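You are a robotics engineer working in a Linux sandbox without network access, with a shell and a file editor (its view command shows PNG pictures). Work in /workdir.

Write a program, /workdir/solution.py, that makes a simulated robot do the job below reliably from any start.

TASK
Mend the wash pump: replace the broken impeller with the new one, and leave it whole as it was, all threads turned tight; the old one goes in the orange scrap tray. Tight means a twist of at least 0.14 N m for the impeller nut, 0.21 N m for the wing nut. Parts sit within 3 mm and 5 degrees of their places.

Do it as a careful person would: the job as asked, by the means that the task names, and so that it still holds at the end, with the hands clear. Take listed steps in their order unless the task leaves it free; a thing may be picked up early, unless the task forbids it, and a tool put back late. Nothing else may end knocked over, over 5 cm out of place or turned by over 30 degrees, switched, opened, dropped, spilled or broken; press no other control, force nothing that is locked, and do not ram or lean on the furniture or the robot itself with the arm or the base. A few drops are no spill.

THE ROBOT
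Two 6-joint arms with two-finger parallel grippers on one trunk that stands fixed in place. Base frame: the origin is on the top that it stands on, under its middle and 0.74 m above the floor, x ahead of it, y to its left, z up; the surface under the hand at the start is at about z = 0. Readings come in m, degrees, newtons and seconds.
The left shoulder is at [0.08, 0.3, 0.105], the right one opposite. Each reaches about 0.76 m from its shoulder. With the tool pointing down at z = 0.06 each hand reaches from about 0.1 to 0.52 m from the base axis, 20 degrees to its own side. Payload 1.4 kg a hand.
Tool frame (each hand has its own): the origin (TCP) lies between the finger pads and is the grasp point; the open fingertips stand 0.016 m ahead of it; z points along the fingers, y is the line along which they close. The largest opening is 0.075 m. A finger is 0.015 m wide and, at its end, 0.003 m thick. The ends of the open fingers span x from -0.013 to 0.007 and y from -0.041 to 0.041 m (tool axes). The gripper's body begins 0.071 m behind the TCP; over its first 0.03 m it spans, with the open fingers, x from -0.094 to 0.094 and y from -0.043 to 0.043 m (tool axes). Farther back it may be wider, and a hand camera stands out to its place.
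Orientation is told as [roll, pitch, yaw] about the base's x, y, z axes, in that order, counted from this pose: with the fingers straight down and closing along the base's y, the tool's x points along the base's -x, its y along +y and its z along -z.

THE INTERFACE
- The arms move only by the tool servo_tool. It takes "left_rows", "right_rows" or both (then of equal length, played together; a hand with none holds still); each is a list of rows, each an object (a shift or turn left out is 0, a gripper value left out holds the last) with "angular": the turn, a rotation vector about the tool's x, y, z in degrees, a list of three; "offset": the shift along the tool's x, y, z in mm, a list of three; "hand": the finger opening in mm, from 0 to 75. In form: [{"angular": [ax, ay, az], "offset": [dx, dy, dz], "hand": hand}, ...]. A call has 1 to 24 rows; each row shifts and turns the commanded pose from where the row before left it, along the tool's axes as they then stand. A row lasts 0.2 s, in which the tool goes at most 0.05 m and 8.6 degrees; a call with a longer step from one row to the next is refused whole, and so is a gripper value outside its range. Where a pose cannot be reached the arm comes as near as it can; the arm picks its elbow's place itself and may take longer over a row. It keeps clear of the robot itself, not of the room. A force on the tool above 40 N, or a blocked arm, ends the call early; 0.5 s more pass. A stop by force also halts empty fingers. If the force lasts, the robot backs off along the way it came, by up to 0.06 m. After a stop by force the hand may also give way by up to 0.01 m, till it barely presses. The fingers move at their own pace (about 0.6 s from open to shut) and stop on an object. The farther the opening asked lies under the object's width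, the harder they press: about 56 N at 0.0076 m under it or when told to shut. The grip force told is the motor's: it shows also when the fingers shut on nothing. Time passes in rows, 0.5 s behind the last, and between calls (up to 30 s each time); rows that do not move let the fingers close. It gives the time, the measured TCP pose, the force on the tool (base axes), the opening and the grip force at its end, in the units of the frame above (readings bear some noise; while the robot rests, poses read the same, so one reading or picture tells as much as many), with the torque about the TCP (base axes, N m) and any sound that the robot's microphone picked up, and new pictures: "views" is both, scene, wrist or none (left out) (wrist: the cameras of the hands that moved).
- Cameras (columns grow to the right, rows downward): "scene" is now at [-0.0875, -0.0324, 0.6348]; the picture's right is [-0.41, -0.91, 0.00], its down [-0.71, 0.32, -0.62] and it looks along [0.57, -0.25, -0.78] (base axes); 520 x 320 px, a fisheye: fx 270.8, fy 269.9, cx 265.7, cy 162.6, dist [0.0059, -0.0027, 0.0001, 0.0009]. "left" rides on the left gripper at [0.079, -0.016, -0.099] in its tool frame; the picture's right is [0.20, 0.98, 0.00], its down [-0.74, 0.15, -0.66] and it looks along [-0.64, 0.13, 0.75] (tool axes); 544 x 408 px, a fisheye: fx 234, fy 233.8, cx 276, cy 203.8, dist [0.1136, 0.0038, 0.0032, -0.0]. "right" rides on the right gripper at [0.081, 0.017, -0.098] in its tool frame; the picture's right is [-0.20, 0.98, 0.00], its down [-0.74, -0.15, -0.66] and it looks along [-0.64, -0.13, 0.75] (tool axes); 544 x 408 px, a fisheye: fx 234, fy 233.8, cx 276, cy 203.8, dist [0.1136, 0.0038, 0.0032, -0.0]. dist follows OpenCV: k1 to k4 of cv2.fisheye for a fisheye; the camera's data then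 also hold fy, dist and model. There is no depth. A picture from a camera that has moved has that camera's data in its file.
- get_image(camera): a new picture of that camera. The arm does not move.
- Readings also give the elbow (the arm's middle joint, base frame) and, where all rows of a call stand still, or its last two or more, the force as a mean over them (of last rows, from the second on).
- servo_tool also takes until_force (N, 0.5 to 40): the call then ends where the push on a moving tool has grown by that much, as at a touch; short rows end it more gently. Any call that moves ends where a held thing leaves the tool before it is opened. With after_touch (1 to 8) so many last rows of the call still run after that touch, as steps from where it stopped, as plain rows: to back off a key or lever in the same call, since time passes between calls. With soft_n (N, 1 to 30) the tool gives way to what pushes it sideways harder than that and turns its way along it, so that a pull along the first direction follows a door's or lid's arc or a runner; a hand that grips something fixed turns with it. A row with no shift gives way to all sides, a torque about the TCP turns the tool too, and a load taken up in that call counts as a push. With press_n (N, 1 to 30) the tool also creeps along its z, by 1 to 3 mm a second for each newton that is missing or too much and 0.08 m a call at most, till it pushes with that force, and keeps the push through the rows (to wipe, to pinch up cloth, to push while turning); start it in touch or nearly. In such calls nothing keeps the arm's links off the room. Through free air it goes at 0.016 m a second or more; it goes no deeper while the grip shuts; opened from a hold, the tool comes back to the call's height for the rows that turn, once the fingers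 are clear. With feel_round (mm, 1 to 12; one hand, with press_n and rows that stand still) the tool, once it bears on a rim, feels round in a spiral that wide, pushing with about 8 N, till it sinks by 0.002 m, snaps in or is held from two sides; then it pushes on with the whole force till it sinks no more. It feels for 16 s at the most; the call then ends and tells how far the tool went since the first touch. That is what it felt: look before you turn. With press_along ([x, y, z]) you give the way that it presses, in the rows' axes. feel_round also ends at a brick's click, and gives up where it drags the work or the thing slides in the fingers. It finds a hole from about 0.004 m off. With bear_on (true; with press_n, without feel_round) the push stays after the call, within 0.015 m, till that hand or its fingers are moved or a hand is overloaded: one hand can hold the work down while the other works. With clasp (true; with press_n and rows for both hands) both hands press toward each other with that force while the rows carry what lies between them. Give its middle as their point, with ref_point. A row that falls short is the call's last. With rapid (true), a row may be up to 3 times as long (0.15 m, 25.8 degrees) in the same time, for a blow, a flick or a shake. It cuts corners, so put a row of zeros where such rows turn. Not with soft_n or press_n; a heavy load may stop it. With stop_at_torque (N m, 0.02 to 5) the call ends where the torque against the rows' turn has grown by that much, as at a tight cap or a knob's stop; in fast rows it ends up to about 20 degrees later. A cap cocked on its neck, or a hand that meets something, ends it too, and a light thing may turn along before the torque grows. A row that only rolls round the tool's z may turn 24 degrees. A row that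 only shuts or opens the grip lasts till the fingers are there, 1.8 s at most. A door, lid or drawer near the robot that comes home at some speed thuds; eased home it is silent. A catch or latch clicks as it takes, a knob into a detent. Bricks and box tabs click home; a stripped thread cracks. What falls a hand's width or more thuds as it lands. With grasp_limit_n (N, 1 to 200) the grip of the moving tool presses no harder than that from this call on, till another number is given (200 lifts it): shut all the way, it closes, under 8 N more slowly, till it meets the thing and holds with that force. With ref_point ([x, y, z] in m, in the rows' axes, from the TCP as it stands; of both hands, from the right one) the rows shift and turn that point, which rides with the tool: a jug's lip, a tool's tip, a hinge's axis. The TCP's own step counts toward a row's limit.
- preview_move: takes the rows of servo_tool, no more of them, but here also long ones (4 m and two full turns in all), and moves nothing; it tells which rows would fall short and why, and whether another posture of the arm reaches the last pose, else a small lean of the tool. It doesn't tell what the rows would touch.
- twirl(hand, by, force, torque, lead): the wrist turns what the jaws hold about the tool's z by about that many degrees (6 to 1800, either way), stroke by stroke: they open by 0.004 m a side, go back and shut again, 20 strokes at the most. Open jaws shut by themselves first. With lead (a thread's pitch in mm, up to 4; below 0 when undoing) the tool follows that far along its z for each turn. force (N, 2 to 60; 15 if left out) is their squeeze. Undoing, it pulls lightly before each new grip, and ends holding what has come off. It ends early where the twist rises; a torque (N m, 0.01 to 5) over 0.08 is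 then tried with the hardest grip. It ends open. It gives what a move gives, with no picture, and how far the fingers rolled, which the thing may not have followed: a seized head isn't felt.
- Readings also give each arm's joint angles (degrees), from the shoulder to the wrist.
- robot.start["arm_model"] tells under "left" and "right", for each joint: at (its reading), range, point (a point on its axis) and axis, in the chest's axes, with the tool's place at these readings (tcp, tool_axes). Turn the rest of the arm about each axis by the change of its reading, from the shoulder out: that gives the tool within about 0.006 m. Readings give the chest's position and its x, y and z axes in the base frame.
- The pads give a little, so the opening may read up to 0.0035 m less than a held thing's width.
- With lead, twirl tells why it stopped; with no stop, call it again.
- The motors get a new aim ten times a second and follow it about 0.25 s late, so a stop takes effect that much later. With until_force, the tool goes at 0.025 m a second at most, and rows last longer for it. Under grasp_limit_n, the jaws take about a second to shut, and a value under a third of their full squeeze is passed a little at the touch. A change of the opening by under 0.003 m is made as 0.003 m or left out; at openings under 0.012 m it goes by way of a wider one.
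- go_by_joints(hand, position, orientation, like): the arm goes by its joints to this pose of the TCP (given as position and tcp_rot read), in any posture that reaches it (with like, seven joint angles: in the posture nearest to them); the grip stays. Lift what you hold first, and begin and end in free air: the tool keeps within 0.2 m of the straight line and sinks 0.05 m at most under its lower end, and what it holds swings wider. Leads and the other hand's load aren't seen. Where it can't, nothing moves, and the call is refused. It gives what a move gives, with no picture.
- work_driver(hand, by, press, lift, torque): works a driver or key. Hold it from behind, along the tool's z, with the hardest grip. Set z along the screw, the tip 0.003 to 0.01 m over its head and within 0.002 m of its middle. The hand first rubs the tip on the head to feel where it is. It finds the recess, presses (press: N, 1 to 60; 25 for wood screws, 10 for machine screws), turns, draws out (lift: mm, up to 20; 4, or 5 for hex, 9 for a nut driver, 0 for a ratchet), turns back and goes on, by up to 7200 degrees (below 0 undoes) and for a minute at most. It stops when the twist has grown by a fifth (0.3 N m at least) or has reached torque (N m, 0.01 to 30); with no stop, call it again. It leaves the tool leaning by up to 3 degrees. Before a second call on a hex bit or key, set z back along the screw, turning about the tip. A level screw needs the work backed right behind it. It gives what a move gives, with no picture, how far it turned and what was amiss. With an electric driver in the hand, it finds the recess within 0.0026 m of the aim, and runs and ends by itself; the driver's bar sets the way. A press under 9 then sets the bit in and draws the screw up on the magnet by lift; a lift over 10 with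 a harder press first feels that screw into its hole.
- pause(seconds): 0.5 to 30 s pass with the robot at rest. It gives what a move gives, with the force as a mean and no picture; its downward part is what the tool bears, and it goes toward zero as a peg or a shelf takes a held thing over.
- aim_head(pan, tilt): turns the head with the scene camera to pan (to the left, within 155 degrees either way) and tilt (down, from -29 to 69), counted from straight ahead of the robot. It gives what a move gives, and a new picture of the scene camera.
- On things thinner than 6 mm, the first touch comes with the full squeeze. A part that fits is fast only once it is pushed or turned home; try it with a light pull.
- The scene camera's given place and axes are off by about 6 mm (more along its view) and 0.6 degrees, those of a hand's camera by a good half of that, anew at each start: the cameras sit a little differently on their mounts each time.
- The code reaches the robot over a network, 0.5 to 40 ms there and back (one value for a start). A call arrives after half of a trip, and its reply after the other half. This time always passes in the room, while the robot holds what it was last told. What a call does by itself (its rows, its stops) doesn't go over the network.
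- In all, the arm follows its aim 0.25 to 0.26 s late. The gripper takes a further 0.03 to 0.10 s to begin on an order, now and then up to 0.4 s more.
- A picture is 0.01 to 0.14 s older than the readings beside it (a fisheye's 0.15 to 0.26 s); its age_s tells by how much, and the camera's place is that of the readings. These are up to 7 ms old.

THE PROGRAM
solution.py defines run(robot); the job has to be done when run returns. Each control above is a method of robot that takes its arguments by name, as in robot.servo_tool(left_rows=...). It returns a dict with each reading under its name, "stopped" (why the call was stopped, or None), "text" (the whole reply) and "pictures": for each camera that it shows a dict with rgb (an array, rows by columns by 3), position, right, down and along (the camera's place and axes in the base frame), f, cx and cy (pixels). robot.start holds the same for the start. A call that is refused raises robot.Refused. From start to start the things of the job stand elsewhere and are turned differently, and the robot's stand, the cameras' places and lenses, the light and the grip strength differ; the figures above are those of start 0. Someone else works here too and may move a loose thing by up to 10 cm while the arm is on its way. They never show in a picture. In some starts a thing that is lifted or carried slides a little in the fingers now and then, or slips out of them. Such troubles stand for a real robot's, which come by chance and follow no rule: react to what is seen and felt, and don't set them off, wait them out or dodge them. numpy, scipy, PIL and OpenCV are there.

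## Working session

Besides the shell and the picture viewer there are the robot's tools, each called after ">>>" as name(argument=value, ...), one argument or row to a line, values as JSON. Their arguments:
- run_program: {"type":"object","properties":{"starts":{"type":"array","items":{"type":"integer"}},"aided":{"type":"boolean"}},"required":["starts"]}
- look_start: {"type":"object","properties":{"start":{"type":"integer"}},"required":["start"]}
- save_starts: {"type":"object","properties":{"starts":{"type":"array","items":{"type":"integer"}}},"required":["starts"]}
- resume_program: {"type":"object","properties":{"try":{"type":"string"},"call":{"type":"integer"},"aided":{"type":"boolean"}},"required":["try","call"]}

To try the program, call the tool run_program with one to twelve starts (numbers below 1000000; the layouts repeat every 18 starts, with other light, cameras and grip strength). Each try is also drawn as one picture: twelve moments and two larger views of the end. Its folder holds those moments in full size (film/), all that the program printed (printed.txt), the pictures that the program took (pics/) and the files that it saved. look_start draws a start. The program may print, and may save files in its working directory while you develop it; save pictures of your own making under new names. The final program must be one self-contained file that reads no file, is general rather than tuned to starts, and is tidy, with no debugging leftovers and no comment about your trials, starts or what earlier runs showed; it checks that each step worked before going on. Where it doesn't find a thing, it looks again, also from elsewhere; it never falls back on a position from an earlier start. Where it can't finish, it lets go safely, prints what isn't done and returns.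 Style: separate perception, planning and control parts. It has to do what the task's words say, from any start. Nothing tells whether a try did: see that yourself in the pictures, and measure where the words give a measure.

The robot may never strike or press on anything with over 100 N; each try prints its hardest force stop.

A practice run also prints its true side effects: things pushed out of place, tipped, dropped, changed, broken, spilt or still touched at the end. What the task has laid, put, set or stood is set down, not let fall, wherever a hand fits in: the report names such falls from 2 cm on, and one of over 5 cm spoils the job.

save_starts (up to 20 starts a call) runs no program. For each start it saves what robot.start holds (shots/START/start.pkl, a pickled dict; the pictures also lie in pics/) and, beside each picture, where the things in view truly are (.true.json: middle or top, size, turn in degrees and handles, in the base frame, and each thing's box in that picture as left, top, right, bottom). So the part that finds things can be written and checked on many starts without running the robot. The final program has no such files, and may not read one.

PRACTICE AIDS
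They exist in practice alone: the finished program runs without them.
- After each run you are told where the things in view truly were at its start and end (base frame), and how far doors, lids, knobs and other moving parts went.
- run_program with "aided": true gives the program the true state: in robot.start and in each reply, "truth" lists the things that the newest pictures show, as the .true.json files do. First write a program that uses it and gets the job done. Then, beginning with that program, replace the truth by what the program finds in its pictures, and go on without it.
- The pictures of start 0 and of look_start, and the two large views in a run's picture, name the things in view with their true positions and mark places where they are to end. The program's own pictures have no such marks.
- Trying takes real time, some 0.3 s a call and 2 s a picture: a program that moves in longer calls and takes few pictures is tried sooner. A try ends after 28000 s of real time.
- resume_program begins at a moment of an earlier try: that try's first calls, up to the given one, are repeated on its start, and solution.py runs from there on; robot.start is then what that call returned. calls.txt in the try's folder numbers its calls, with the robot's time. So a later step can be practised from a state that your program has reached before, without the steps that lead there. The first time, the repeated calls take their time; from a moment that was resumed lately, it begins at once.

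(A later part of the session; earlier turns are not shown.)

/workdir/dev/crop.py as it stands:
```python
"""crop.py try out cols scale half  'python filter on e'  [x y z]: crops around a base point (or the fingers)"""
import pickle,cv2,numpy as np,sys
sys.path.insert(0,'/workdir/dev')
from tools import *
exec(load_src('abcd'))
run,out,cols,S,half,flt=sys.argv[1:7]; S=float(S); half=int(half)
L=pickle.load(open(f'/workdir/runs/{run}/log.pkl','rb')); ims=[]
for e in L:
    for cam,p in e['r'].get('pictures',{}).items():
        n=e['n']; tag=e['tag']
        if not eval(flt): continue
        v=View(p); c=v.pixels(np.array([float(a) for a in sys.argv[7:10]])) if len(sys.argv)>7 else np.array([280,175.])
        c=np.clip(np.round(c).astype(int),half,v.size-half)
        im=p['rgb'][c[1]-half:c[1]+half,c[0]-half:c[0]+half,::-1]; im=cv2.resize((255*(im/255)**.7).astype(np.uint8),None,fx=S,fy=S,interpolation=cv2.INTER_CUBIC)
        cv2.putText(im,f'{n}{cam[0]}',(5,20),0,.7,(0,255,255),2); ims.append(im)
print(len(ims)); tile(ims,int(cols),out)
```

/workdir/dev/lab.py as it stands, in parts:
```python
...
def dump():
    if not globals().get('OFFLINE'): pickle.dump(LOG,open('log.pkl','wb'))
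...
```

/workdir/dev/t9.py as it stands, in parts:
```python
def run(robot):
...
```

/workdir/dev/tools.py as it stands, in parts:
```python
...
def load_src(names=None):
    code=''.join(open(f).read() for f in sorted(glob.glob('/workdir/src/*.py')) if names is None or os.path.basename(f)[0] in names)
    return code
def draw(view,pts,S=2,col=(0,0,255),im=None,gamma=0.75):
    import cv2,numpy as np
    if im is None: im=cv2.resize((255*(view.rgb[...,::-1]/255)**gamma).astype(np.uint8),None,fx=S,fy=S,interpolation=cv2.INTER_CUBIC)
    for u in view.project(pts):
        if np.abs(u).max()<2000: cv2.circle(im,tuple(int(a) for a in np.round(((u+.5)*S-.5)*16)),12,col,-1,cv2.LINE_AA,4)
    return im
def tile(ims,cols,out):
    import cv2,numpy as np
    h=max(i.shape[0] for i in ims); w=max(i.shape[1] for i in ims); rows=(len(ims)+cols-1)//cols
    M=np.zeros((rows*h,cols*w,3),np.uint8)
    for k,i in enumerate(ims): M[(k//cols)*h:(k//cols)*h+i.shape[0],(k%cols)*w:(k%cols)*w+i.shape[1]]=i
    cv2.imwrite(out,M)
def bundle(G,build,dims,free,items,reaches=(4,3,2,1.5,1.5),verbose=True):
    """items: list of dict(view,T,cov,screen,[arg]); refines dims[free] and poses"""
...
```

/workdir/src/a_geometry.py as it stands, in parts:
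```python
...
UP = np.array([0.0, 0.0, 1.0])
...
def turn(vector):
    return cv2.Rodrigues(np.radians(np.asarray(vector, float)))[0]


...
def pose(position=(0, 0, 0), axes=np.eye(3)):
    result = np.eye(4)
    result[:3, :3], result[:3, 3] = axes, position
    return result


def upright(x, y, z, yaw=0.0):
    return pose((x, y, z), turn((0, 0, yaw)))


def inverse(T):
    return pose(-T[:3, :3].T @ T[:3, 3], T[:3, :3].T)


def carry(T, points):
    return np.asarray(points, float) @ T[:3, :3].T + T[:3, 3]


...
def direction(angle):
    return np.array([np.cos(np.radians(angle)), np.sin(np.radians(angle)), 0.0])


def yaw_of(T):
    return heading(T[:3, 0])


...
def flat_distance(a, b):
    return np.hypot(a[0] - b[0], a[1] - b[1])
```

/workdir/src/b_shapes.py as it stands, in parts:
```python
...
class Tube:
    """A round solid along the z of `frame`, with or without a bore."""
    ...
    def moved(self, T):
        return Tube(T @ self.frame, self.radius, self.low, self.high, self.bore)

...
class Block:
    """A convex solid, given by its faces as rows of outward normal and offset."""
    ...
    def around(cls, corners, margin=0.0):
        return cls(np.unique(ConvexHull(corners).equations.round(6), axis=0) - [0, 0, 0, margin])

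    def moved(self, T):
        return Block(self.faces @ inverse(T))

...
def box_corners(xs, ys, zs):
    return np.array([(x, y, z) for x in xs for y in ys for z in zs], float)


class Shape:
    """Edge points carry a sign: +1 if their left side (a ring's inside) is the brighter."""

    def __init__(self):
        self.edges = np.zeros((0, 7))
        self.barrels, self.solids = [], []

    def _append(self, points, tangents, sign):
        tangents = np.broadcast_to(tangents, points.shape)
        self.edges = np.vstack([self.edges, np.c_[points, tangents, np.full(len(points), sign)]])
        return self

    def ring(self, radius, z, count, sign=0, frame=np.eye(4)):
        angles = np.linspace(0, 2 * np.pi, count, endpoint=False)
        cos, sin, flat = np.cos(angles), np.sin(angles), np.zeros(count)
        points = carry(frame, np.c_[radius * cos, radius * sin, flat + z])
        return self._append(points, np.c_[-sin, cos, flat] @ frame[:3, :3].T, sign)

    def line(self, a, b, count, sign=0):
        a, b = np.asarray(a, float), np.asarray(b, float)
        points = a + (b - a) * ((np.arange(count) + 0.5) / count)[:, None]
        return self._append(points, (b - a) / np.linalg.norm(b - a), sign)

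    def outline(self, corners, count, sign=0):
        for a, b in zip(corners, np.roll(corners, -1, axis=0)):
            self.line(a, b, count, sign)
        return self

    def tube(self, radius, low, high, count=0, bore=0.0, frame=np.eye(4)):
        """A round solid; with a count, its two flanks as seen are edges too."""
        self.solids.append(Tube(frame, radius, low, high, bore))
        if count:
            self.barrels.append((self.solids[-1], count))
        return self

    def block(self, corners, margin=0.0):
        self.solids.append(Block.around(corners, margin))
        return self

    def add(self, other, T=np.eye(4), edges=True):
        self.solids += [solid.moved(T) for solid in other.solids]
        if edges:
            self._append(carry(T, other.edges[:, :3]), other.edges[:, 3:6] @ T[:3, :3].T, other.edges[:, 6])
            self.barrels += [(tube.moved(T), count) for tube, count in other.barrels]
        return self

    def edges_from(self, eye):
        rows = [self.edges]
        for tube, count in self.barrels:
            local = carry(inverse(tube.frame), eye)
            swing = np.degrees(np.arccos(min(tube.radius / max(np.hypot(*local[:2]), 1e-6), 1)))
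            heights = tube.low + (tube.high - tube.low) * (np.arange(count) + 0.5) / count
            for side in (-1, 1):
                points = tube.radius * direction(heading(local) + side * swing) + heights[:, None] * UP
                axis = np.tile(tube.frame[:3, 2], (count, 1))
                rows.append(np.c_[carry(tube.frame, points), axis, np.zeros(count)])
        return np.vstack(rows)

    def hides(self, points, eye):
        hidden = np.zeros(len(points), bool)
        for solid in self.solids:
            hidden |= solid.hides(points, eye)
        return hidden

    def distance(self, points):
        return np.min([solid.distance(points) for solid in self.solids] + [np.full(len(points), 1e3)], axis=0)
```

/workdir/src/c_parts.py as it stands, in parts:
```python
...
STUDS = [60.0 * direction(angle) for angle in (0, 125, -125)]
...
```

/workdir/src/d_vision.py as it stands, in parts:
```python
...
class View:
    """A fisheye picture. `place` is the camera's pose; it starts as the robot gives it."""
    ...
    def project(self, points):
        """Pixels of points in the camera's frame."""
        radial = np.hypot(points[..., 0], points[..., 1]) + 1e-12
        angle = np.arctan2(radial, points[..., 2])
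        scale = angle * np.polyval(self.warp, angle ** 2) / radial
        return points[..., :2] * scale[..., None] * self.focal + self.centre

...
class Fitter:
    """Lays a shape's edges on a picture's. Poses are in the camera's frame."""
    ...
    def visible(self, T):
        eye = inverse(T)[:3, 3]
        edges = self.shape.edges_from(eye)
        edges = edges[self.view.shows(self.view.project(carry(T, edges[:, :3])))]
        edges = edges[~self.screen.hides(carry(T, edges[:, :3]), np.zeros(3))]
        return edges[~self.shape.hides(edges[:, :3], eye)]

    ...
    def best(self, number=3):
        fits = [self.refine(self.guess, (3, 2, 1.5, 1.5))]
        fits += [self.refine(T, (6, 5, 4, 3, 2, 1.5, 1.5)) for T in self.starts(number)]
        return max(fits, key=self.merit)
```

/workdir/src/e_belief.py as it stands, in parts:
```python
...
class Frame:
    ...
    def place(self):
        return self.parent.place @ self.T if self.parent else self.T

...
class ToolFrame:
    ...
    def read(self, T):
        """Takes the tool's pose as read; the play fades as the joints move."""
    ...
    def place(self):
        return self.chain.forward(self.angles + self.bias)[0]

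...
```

View /workdir/v/b.png

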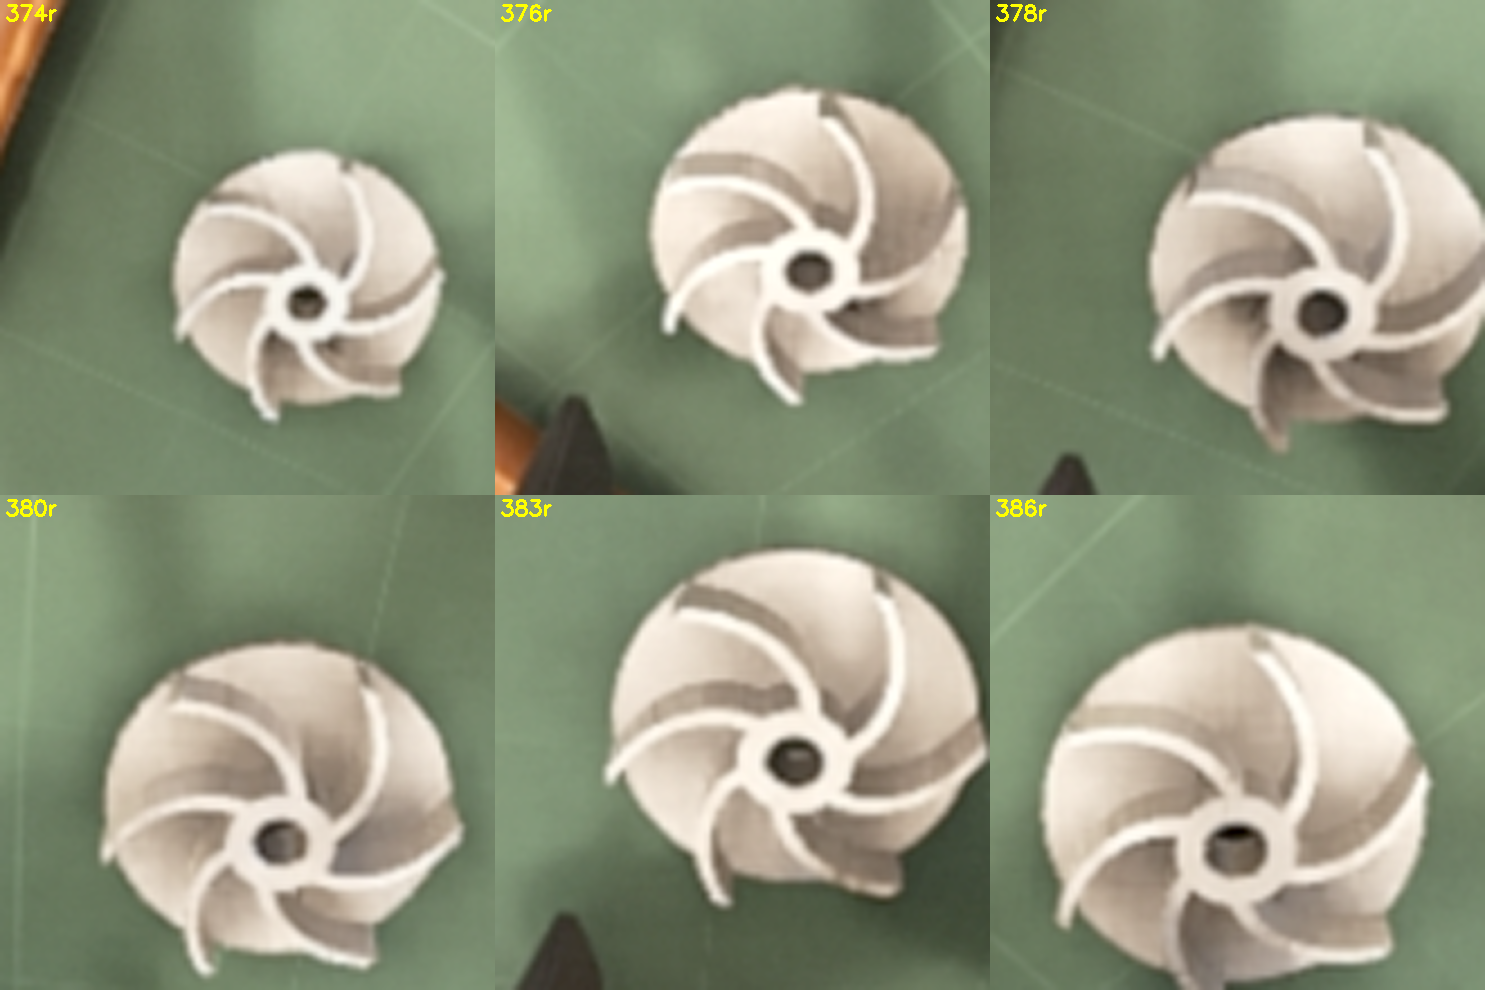

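```bash
cd /workdir; df -h . | tail -1; du -sh runs; ls runs/009_start5/pics | head -5; ls runs/009_start5; python3 - <<'E'
import pickle
s=pickle.load(open('/workdir/shots/0/start.pkl','rb')); print(s['arm_model']['right']['range'],s['arm_model']['right']['at'],s['arm_model']['right']['point'],s['arm_model']['right']['tcp'])
E
python3 - <<'E'
import re
p='/workdir/src/b_shapes.py'; s=open(p).read()
i=s.index('class Shape:')
s=s[:i]+'''class Shape:
    """Each edge point is a row: place, tangent, sign and bulge.

    The sign is +1 where the edge's left side (a ring's inside) is the brighter, 0 where either may be.
    An edge with a bulge is a flank of a round bar of that radius, so it shifts with the point of view.
    """

    def __init__(self):
        self.edges, self.solids = np.zeros((0, 8)), []

    def curve(self, points, tangents, sign=0, bulge=0.0):
        rows = np.c_[points, np.broadcast_to(tangents, points.shape), np.full(len(points), sign)]
        for side in ((-1, 1) if bulge else (0,)):
            self.edges = np.vstack([self.edges, np.c_[rows, np.full(len(points), side * bulge)]])
        return self

    def ring(self, radius, z, count, sign=0, bulge=0.0, frame=np.eye(4)):
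        angles = np.linspace(0, 2 * np.pi, count, endpoint=False)
        cos, sin, flat = np.cos(angles), np.sin(angles), np.zeros(count)
        points = carry(frame, np.c_[radius * cos, radius * sin, flat + z])
        return self.curve(points, np.c_[-sin, cos, flat] @ frame[:3, :3].T, sign, bulge)

    def line(self, a, b, count, sign=0, bulge=0.0):
        a, b = np.asarray(a, float), np.asarray(b, float)
        points = a + (b - a) * ((np.arange(count) + 0.5) / count)[:, None]
        return self.curve(points, (b - a) / np.linalg.norm(b - a), sign, bulge)

    def outline(self, corners, count, sign=0):
        for a, b in zip(corners, np.roll(corners, -1, axis=0)):
            self.line(a, b, count, sign)
        return self

    def tube(self, radius, low, high, count=0, bore=0.0, frame=np.eye(4)):
        """A round solid; with a count, its two flanks are edges too."""
        self.solids.append(Tube(frame, radius, low, high, bore))
        return self.line(*carry(frame, [low * UP, high * UP]), count, bulge=radius) if count else self

    def block(self, corners, margin=0.0):
        self.solids.append(Block.around(corners, margin))
        return self

    def add(self, other, T=np.eye(4), edges=True):
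        self.solids += [solid.moved(T) for solid in other.solids]
        if edges:
            rows = np.c_[carry(T, other.edges[:, :3]), other.edges[:, 3:6] @ T[:3, :3].T, other.edges[:, 6:]]
            self.edges = np.vstack([self.edges, rows])
        return self

    def edges_from(self, eye):
        points, tangents, bulge = self.edges[:, :3], self.edges[:, 3:6], self.edges[:, 7:]
        aside = np.cross(tangents, eye - points)
        distance = np.linalg.norm(aside, axis=1, keepdims=True) + 1e-9
        aside /= distance
        facing = np.minimum(np.abs(bulge) / distance, 1)
        flanks = np.abs(bulge) * facing * np.cross(aside, tangents) + bulge * np.sqrt(1 - facing ** 2) * aside
        return np.c_[points + flanks, self.edges[:, 3:7]]

    def hides(self, points, eye):
        hidden = np.zeros(len(points), bool)
        for solid in self.solids:
            hidden |= solid.hides(points, eye)
        return hidden

    def distance(self, points):
        return np.min([solid.distance(points) for solid in self.solids] + [np.full(len(points), 1e3)], axis=0)


'''
open(p,'w').write(s)
E
```

```text
/dev/vda        252G  2.2G   79G   3% /
647M	runs
277_scene.json
277_scene.png
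279_left.json
279_left.png
281_left.json
calls.txt
film
film.png
log.pkl
pics
printed.txt
solution.py
[[-148.0, 173.0], [-88.0, 118.0], [0.0, 0.0], [2.0, 175.0], [-88.0, 88.0], [2.0, 178.0], [-118.0, 118.0]] [0.18, 24.82, 0.0, 72.82, 81.98, 89.87, 0.54] [[0.06, -0.3, -0.0409], [0.08, -0.2999, 0.0], [0.08, -0.2999, 0.0], [0.1908, -0.2996, 0.2397], [0.4416, -0.2988, 0.2665], [0.4816, -0.2987, 0.1928], [0.4423, -0.2987, 0.1573]] [0.3992, -0.2982, 0.026]
```

```bash
cd /workdir; python3 dev/crop.py 008_start5 v/a.png 3 2.2 115 "n in (72,84,131,173,204,206)" 260 50 95
```

```text
6
```

View /workdir/v/a.png

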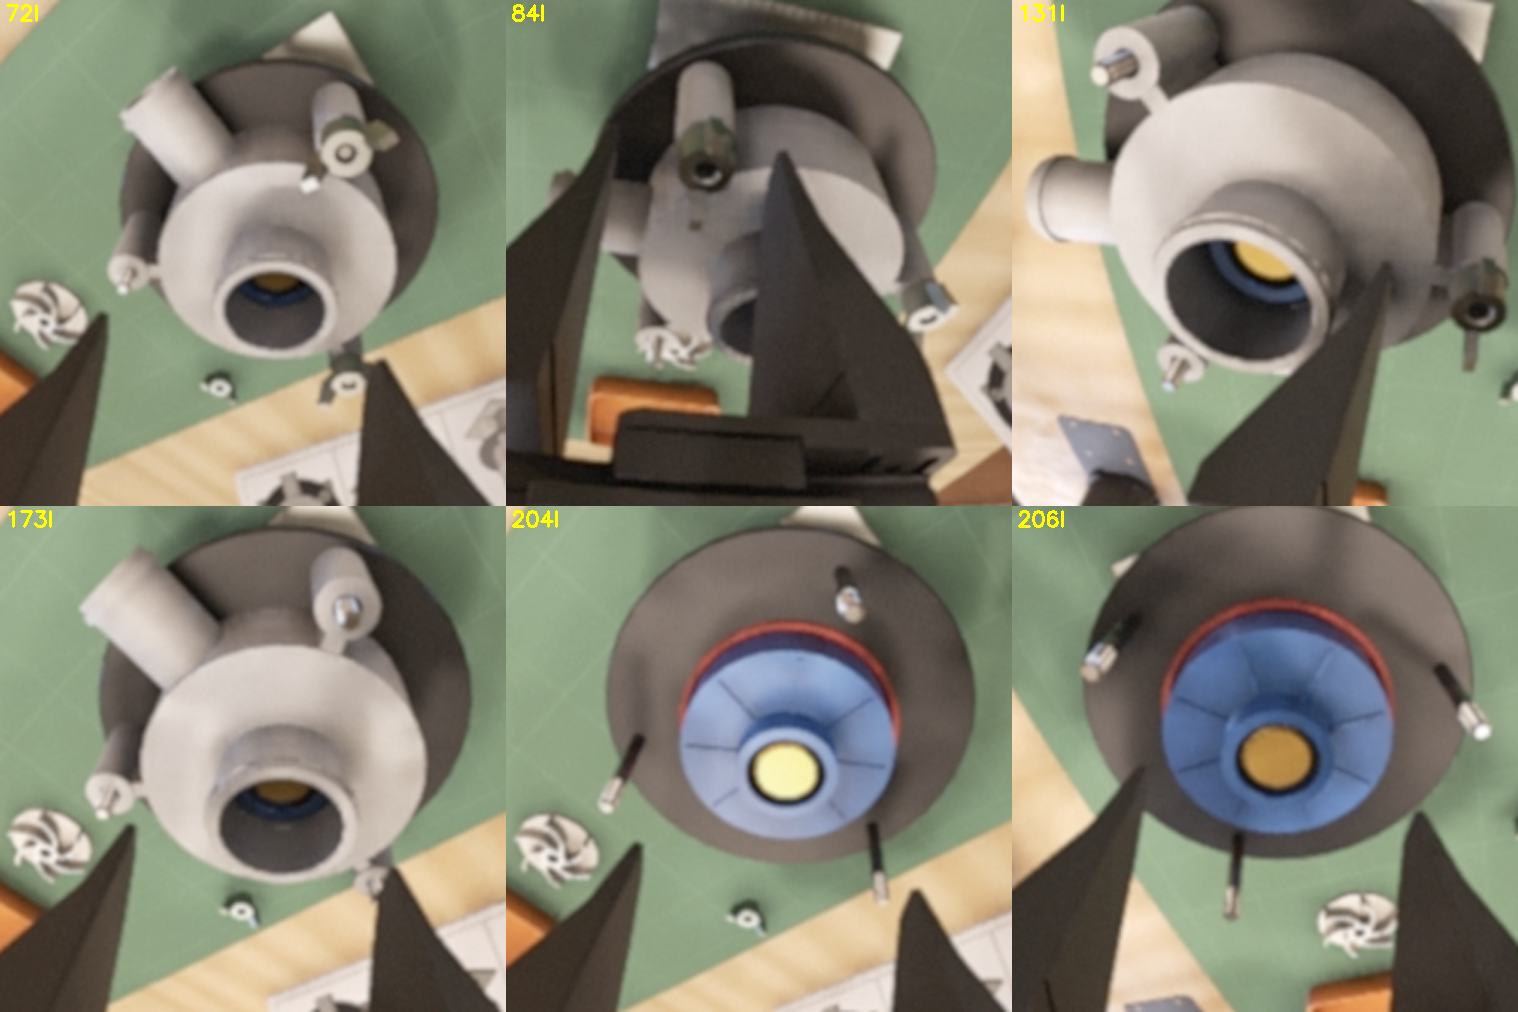

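```bash
cd /workdir; cat > dev/cal.py <<'E'
import sys; sys.path.insert(0,'/workdir/dev')
from tools import *
exec(load_src('abd'))
PLATE=66.; STUDS=[60.0*direction(a) for a in (0,125,-125)]
S=pickle.load(open('/workdir/dev/seen.pkl','rb'))
def mkscreen(L):
    s=Shape()
    for c,d in L:
        o=globals()[c].__new__(globals()[c]); o.__dict__.update(d); s.solids.append(o)
    return s
def build(d,arg):
    stage,nuts,capdz=arg; s=Shape()
    if stage!='housing only':
        s.ring(d['pr'],d['pz'],90).ring(d['pr2'],d['pz2'],60).tube(71.5,d['pz2']+.3,d['pz']-.3)
        s.block(box_corners((-40,40),(-55,55),(0,55)))
        s.ring(d['or'],d['oz'],48,bulge=d['ob'])
        for k,st in enumerate(STUDS):
            if k in nuts: continue
            s.tube(d['sr'],68,100,8,frame=pose(st)).tube(d['tr'],102,108,2,frame=pose(st)).tube(d['nr'],108.5,112.5,2,frame=pose(st)).ring(d['nr2'],d['nz'],8,frame=pose(st))
    if stage.startswith('housing'):
        h=Shape().ring(d['hr'],d['hz'],72).tube(d['hr2'],0,35.5,5).ring(d['hb'],d['hbz'],48,-1).ring(d['ho'],d['hoz'],40).tube(d['hn'],36,55,3,bore=18.8).tube(21.5,55,59.7,bore=18.8)
        sp=pose((0,0,d['spz']),turn((0,-90,0)))
        h.tube(d['spr'],47,74,8,frame=sp).tube(13.5,74,81,frame=sp).ring(d['spe'],d['spl'],20,frame=sp)
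        for k,st in enumerate(STUDS):
            h.tube(d['er'],0,35.5,5,frame=pose(st))
            if k not in nuts: h.ring(d['er2'],d['ez'],16,1,frame=pose(st))
        s.add(h,pose((0,0,PLATE)))
        for k in nuts:
            s.ring(d['wr'],d['wz'],20,frame=pose(STUDS[k])).ring(d['wb'],d['wbz'],10,-1,frame=pose(STUDS[k])).tube(7.3,102,114.5,frame=pose(STUDS[k]))
    if stage=='ring':
        s.add(Shape().ring(d['rr'],d['rz'],72).tube(d['rr2'],4,21.3,3).ring(d['cr'],d['cz'],40).tube(d['cr2'],22,33.3,2,bore=13.6).ring(d['cb'],d['cbz'],32,-1),pose((0,0,PLATE)))
    if stage in('ring','open'):
        s.ring(d['kr'],d['kz']+capdz,36,1).tube(d['kr2'],83+capdz,96.5+capdz,4)
    if stage=='open':
        s.ring(d['ir'],d['iz'],60,1).tube(26.5,70,72.5)
    return s
items=[]
for e in S:
    if e['name']!='wash pump motor' or e['sup']<0.5: continue
    n=e['n']; run=e['run']
    nuts=tuple(k for k,st in enumerate(STUDS) if any(t['name']=='wing nut' and abs(t['foot_top_z'][0]-.11)<.0006 and flat_distance(np.array(t['centre'])*1000-st,np.array([260,{'0':-100,'1':0,'5':50}[run[-1]]]))<5 for t in e['truth']))
    raised=any(t['name']=='wing nut' and t['foot_top_z'][0]>.1106 for t in e['truth'])
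    if run.startswith('007') or (run=='008_start5' and n<=175):
        if raised: continue
        arg=('housing',nuts,0)
    elif n<=238: arg=('ring',(),0)
    elif run=='009_start5' and n>266: continue
    else: arg=('open',(),0)
    items.append(dict(view=View(e['pic']),T=e['T'],cov=np.diag(np.square([2,2,3,1,1,1])),screen=mkscreen(e['screen']),arg=arg,e=e))
import collections; print(collections.Counter(i['arg'] for i in items))
d=dict(pr=72,pz=65,pr2=72,pz2=58,oz=67.5,ob=1.5,sr=2.6,tr=3.05,nr=2.1,nr2=2.1,nz=113,hr=47.1,hz=36,hr2=47,hb=18.8,hbz=60,ho=22.5,hoz=60,hn=22,spz=18,spr=13,spe=12.5,spl=82,er=8.6,er2=8.6,ez=36,wr=7.5,wz=115,wb=3.3,wbz=115,rr=38,rz=22,rr2=38,cr=17.5,cz=34,cr2=17.5,cb=13.4,cbz=34,kr=11,kz=98,kr2=11,ir=27,iz=73); d['or']=40.5
if __name__=='__main__':
    fixed=('hbz','cbz','pr')
    bundle(globals(),build,d,[k for k in d if k not in fixed],items,reaches=(3,2,1.5,1.5,1.5,1.5))
    pickle.dump((d,[(i['T']) for i in items]),open('/tmp/cal.pkl','wb'))
    ims=[]
    for it in [items[k] for k in (0,2,len(items)-22,len(items)-16,len(items)-7,len(items)-1)]:
        v=it['view']; im=draw(v,carry(it['T'],it['F'].visible(it['T'])[:,:3]),2.5); c=(v.project(carry(it['T'],[0,0,85.]))*2.5).astype(int); ims.append(im[max(c[1]-280,0):c[1]+280,max(c[0]-280,0):c[0]+280])
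    tile(ims,3,'v/a.png')
E
time python3 dev/cal.py | tail -4
```

```text
0.765 {'pz': 64.78, 'pr2': 71.97, 'pz2': 59.42, 'oz': 69.21, 'ob': 1.41, 'sr': 2.64, 'tr': 3.09, 'nr': 2.14, 'nr2': 1.96, 'nz': 113.4, 'hr': 47.08, 'hz': 36.27, 'hr2': 47.0, 'hb': 18.76, 'ho': 22.55, 'hoz': 60.26, 'hn': 22.18, 'spz': 18.38, 'spr': 13.04, 'spe': 12.42, 'spl': 81.68, 'er': 8.65, 'er2': 8.6, 'ez': 36.32, 'wr': 7.51, 'wz': 115.06, 'wb': 3.32, 'wbz': 114.88, 'rr': 38.07, 'rz': 21.41, 'rr2': 37.79, 'cr': 17.47, 'cz': 34.26, 'cr2': 17.31, 'cb': 13.34, 'kr': 10.75, 'kz': 97.72, 'kr2': 11.05, 'ir': 27.15, 'iz': 73.25, 'or': 40.55}
0.765 {'pz': 64.78, 'pr2': 71.98, 'pz2': 59.52, 'oz': 69.25, 'ob': 1.4, 'sr': 2.64, 'tr': 3.1, 'nr': 2.14, 'nr2': 1.95, 'nz': 113.4, 'hr': 47.08, 'hz': 36.27, 'hr2': 47.01, 'hb': 18.76, 'ho': 22.55, 'hoz': 60.26, 'hn': 22.21, 'spz': 18.39, 'spr': 13.04, 'spe': 12.43, 'spl': 81.67, 'er': 8.65, 'er2': 8.59, 'ez': 36.32, 'wr': 7.51, 'wz': 115.06, 'wb': 3.32, 'wbz': 114.88, 'rr': 38.07, 'rz': 21.41, 'rr2': 37.79, 'cr': 17.47, 'cz': 34.26, 'cr2': 17.31, 'cb': 13.34, 'kr': 10.75, 'kz': 97.73, 'kr2': 11.08, 'ir': 27.15, 'iz': 73.24, 'or': 40.56}
0.765 {'pz': 64.78, 'pr2': 72.0, 'pz2': 59.61, 'oz': 69.27, 'ob': 1.4, 'sr': 2.64, 'tr': 3.11, 'nr': 2.14, 'nr2': 1.94, 'nz': 113.41, 'hr': 47.08, 'hz': 36.27, 'hr2': 47.01, 'hb': 18.76, 'ho': 22.55, 'hoz': 60.26, 'hn': 22.23, 'spz': 18.39, 'spr': 13.04, 'spe': 12.44, 'spl': 81.67, 'er': 8.65, 'er2': 8.59, 'ez': 36.33, 'wr': 7.51, 'wz': 115.07, 'wb': 3.32, 'wbz': 114.87, 'rr': 38.07, 'rz': 21.41, 'rr2': 37.79, 'cr': 17.47, 'cz': 34.25, 'cr2': 17.31, 'cb': 13.34, 'kr': 10.74, 'kz': 97.73, 'kr2': 11.1, 'ir': 27.15, 'iz': 73.24, 'or': 40.56}
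sd {'pz': 0.05, 'pr2': 0.02, 'pz2': 0.14, 'oz': 0.07, 'ob': 0.02, 'sr': 0.02, 'tr': 0.03, 'nr': 0.05, 'nr2': 0.02, 'nz': 0.06, 'hr': 0.01, 'hz': 0.03, 'hr2': 0.03, 'hb': 0.01, 'ho': 0.02, 'hoz': 0.03, 'hn': 0.05, 'spz': 0.06, 'spr': 0.02, 'spe': 0.1, 'spl': 0.03, 'er': 0.02, 'er2': 0.03, 'ez': 0.06, 'wr': 0.01, 'wz': 0.04, 'wb': 0.02, 'wbz': 0.05, 'rr': 0.02, 'rz': 0.06, 'rr2': 0.06, 'cr': 0.02, 'cz': 0.07, 'cr2': 0.09, 'cb': 0.02, 'kr': 0.03, 'kz': 0.07, 'kr2': 0.07, 'ir': 0.03, 'iz': 0.11, 'or': 0.02}
real	0m11.409s
user	0m21.122s
sys	0m0.459s
```

View /workdir/v/a.png

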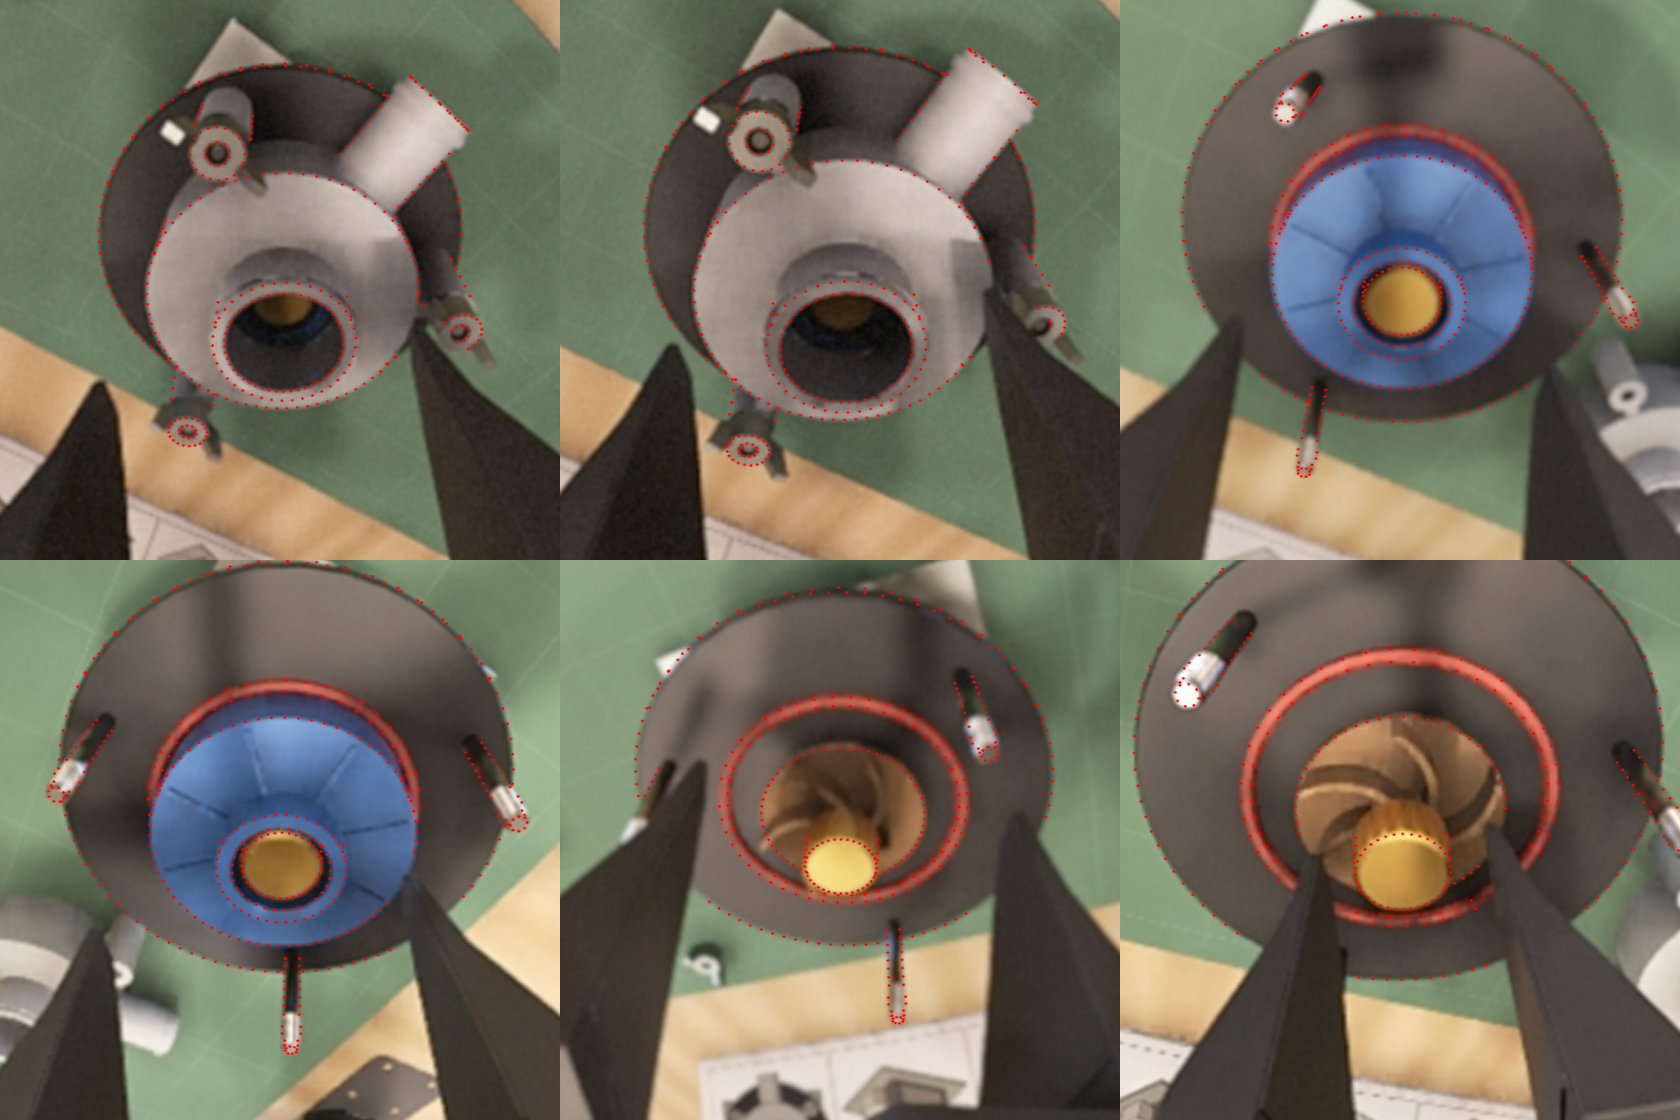

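```bash
cd /workdir; python3 dev/crop.py 007_start0 v/a0.png 4 7 28 "n in (64,66,115,117)" 370 -230 18;  python3 dev/crop.py 007_start0 v/a1.png 4 7 28 "n in (115,117)" 370 -289 18; python3 dev/crop.py 007_start1 v/a2.png 4 7 28 "n in (58,60)" 370 -130 18;  python3 dev/crop.py 007_start1 v/a3.png 4 7 28 "n in (118,120)" 379 329 18; python3 dev/crop.py 007_start5 v/a4.png 4 7 28 "n in (60,62)" 370 -80 18; python3 dev/crop.py 007_start5 v/a5.png 4 7 28 "n in (124,126)" 379 380 18; python3 - <<'E'
import cv2,numpy as np
I=[cv2.imread(f'/workdir/v/a{k}.png')[:,:784] for k in range(6)]
cv2.imwrite('/workdir/v/a.png',np.vstack([np.hstack(I[0:2]),np.hstack(I[2:4]),np.hstack(I[4:6])]))
E
```

```text
4
2
2
2
2
2
```

View /workdir/v/a.png

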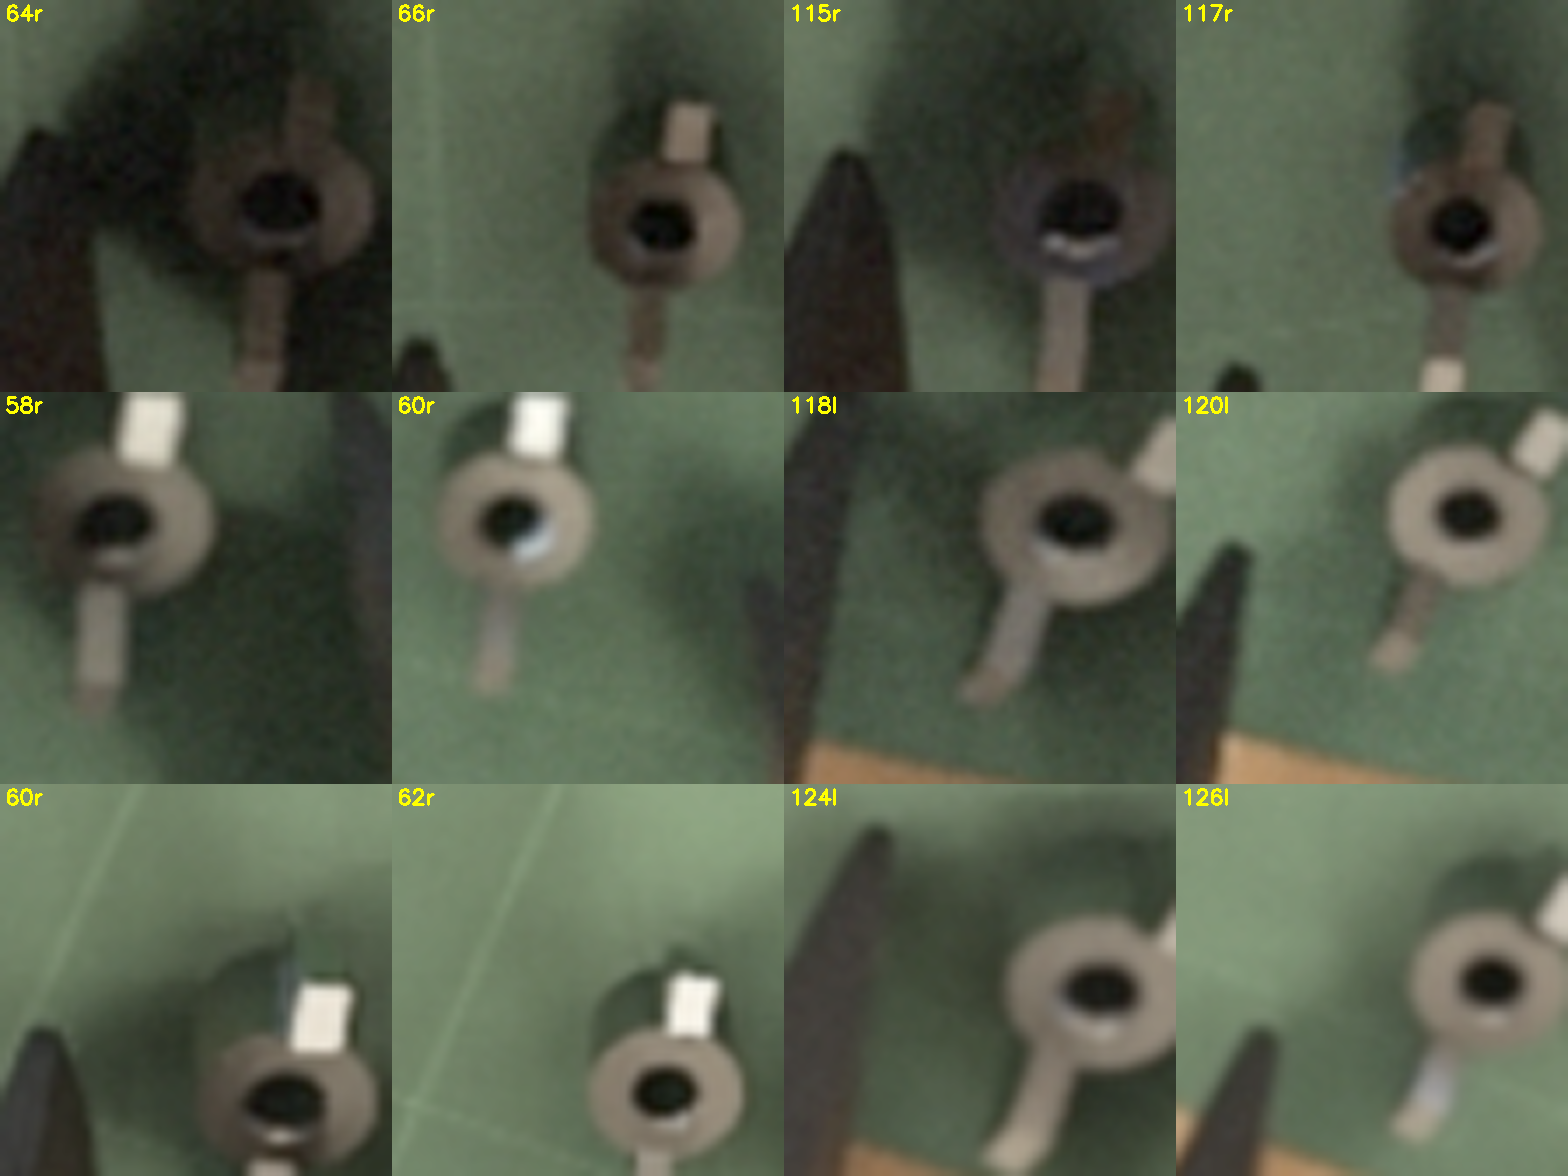

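```bash
cd /workdir; cat > dev/cal2.py <<'E'
import sys; sys.path.insert(0,'/workdir/dev')
from tools import *
exec(load_src('abcd'))
np.set_printoptions(precision=2,suppress=True,linewidth=200)
def wing(d):
    s=Shape().ring(7.5,13,20).ring(3.3,13,10,-1).tube(7.5,0,13)
    for side in (0,180):
        w=Shape().outline(np.array([(d['a'],-d['w'],20),(d['b'],-d['w'],d['bz']),(d['b'],d['w'],d['bz']),(d['a'],d['w'],20)]),2)
        for y in (-d['w'],d['w']): w.line((d['c'],y,13.2),(d['a'],y,20),4)
        w.block([(x,y,z) for x,z in ((7,4),(7,12.5),(12,19.7),(15.7,19.7),(15.7,14)) for y in (-1.6,1.6)])
        s.add(w,upright(0,0,0,side))
    return s
def imp(d):
    s=Shape().ring(d['dr'],d['dz'],60,1).tube(26.8,0,2.7).ring(d['hr'],13,24,1).tube(7,0,12.8).ring(d['br'],d['bz'],16,-1)
    return s
def pic(run,n):
    if run not in C: C[run]=pickle.load(open(f'/workdir/runs/{run}/log.pkl','rb'))
    e=C[run][n]; (side,p),=e['r']['pictures'].items(); return View(p),e['r'].get('truth')
C={}
items=[]
d=dict(a=12,b=16,bz=20,w=1.8,c=7.3)
for run,ns,c in [('007_start0',(64,66),(370,-230)),('007_start0',(115,117),(370,-289)),('007_start1',(58,60),(370,-130)),('007_start1',(118,120),(379,329)),('007_start5',(60,62),(370,-80)),('007_start5',(124,126),(379,380)),('007_start5',(169,171),(378,320))]:
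    for n in ns:
        v,tr=pic(run,n); cov=np.diag(np.square([5,5,1.5,1.5,1.5,8])); fits=[]
        for y in range(0,180,20):
            F=Fitter(v,wing(d),inverse(v.place)@upright(*c,8,y),cov); fits.append((F.best(),F))
        f,F=max(fits,key=lambda a:a[0].support); print(run,n,np.array([a[0].support for a in fits]),yaw_of(v.place@f.T).round(),f.count)
        items.append(dict(view=v,T=f.T,cov=cov))
bundle(globals(),wing,d,list(d),items,reaches=(2,1.5,1.5))
ims=[]
def crop(it,z,S,h):
    v=it['view']; im=draw(v,carry(it['T'],it['F'].visible(it['T'])[:,:3]),S,gamma=.6); c=(v.project(carry(it['T'],[0,0,z]))*S).astype(int); return im[max(c[1]-h,0):c[1]+h,max(c[0]-h,0):c[0]+h]
ims=[crop(it,13,4,150) for it in items]
items=[]; d=dict(dr=27.15,dz=3.2,hr=7.3,br=3.8,bz=13)
for n in (374,376,378,380,383,386):
    v,tr=pic('009_start5',n); cov=np.diag(np.square([6,6,2,1.5,1.5,1])); f=Fitter(v,imp(d),inverse(v.place)@upright(254,-145,8),cov).best(); items.append(dict(view=v,T=f.T,cov=cov))
bundle(globals(),imp,d,['dz','hr','br','bz'],items,reaches=(2,1.5,1.5))
ims+=[crop(it,8,3,150) for it in items]
tile(ims,5,'v/a.png')
E
python3 dev/cal2.py
```

```text
007_start0 64 [0.53 0.57 0.57 0.61 0.56 0.47 0.47 0.48 0.54] 58.0 62
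007_start0 66 [0.73 0.48 0.51 0.44 0.45 0.43 0.42 0.54 0.73] -10.0 62
007_start0 115 [0.52 0.39 0.34 0.44 0.43 0.38 0.41 0.4  0.44] -6.0 62
007_start0 117 [0.45 0.47 0.43 0.44 0.4  0.41 0.41 0.42 0.66] 159.0 62
007_start1 58 [0.62 0.62 0.51 0.45 0.42 0.49 0.47 0.5  0.44] 9.0 62
007_start1 60 [0.7  0.68 0.56 0.44 0.48 0.44 0.44 0.42 0.5 ] 9.0 62
007_start1 118 [0.51 0.52 0.47 0.5  0.49 0.47 0.47 0.53 0.61] 167.0 62
007_start1 120 [0.74 0.54 0.47 0.43 0.44 0.5  0.46 0.56 0.75] 166.0 62
007_start5 60 [0.51 0.69 0.61 0.56 0.44 0.47 0.41 0.45 0.52] 15.0 60
007_start5 62 [0.57 0.79 0.57 0.58 0.53 0.49 0.45 0.47 0.48] 15.0 62
007_start5 124 [0.58 0.54 0.61 0.45 0.49 0.49 0.43 0.49 0.6 ] 42.0 62
007_start5 126 [0.7  0.53 0.41 0.41 0.4  0.39 0.4  0.46 0.69] -10.0 62
007_start5 169 [0.59 0.58 0.47 0.45 0.49 0.44 0.44 0.46 0.59] 160.0 62
007_start5 171 [0.52 0.45 0.43 0.42 0.42 0.4  0.44 0.48 0.7 ] 159.0 62
0.677 {'a': 11.86, 'b': 16.0, 'bz': 19.66, 'w': 1.84, 'c': 7.27}
0.684 {'a': 11.81, 'b': 15.96, 'bz': 19.52, 'w': 1.84, 'c': 7.34}
0.682 {'a': 11.74, 'b': 15.92, 'bz': 19.41, 'w': 1.85, 'c': 7.38}
sd {'a': 0.14, 'b': 0.11, 'bz': 0.17, 'w': 0.04, 'c': 0.16}
0.677 {'dz': 2.62, 'hr': 7.98, 'br': 3.92, 'bz': 12.76}
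0.826 {'dz': 2.55, 'hr': 8.08, 'br': 3.94, 'bz': 12.75}
0.835 {'dz': 2.54, 'hr': 8.11, 'br': 3.94, 'bz': 12.74}
sd {'dz': 0.22, 'hr': 0.05, 'br': 0.05, 'bz': 0.19}
```

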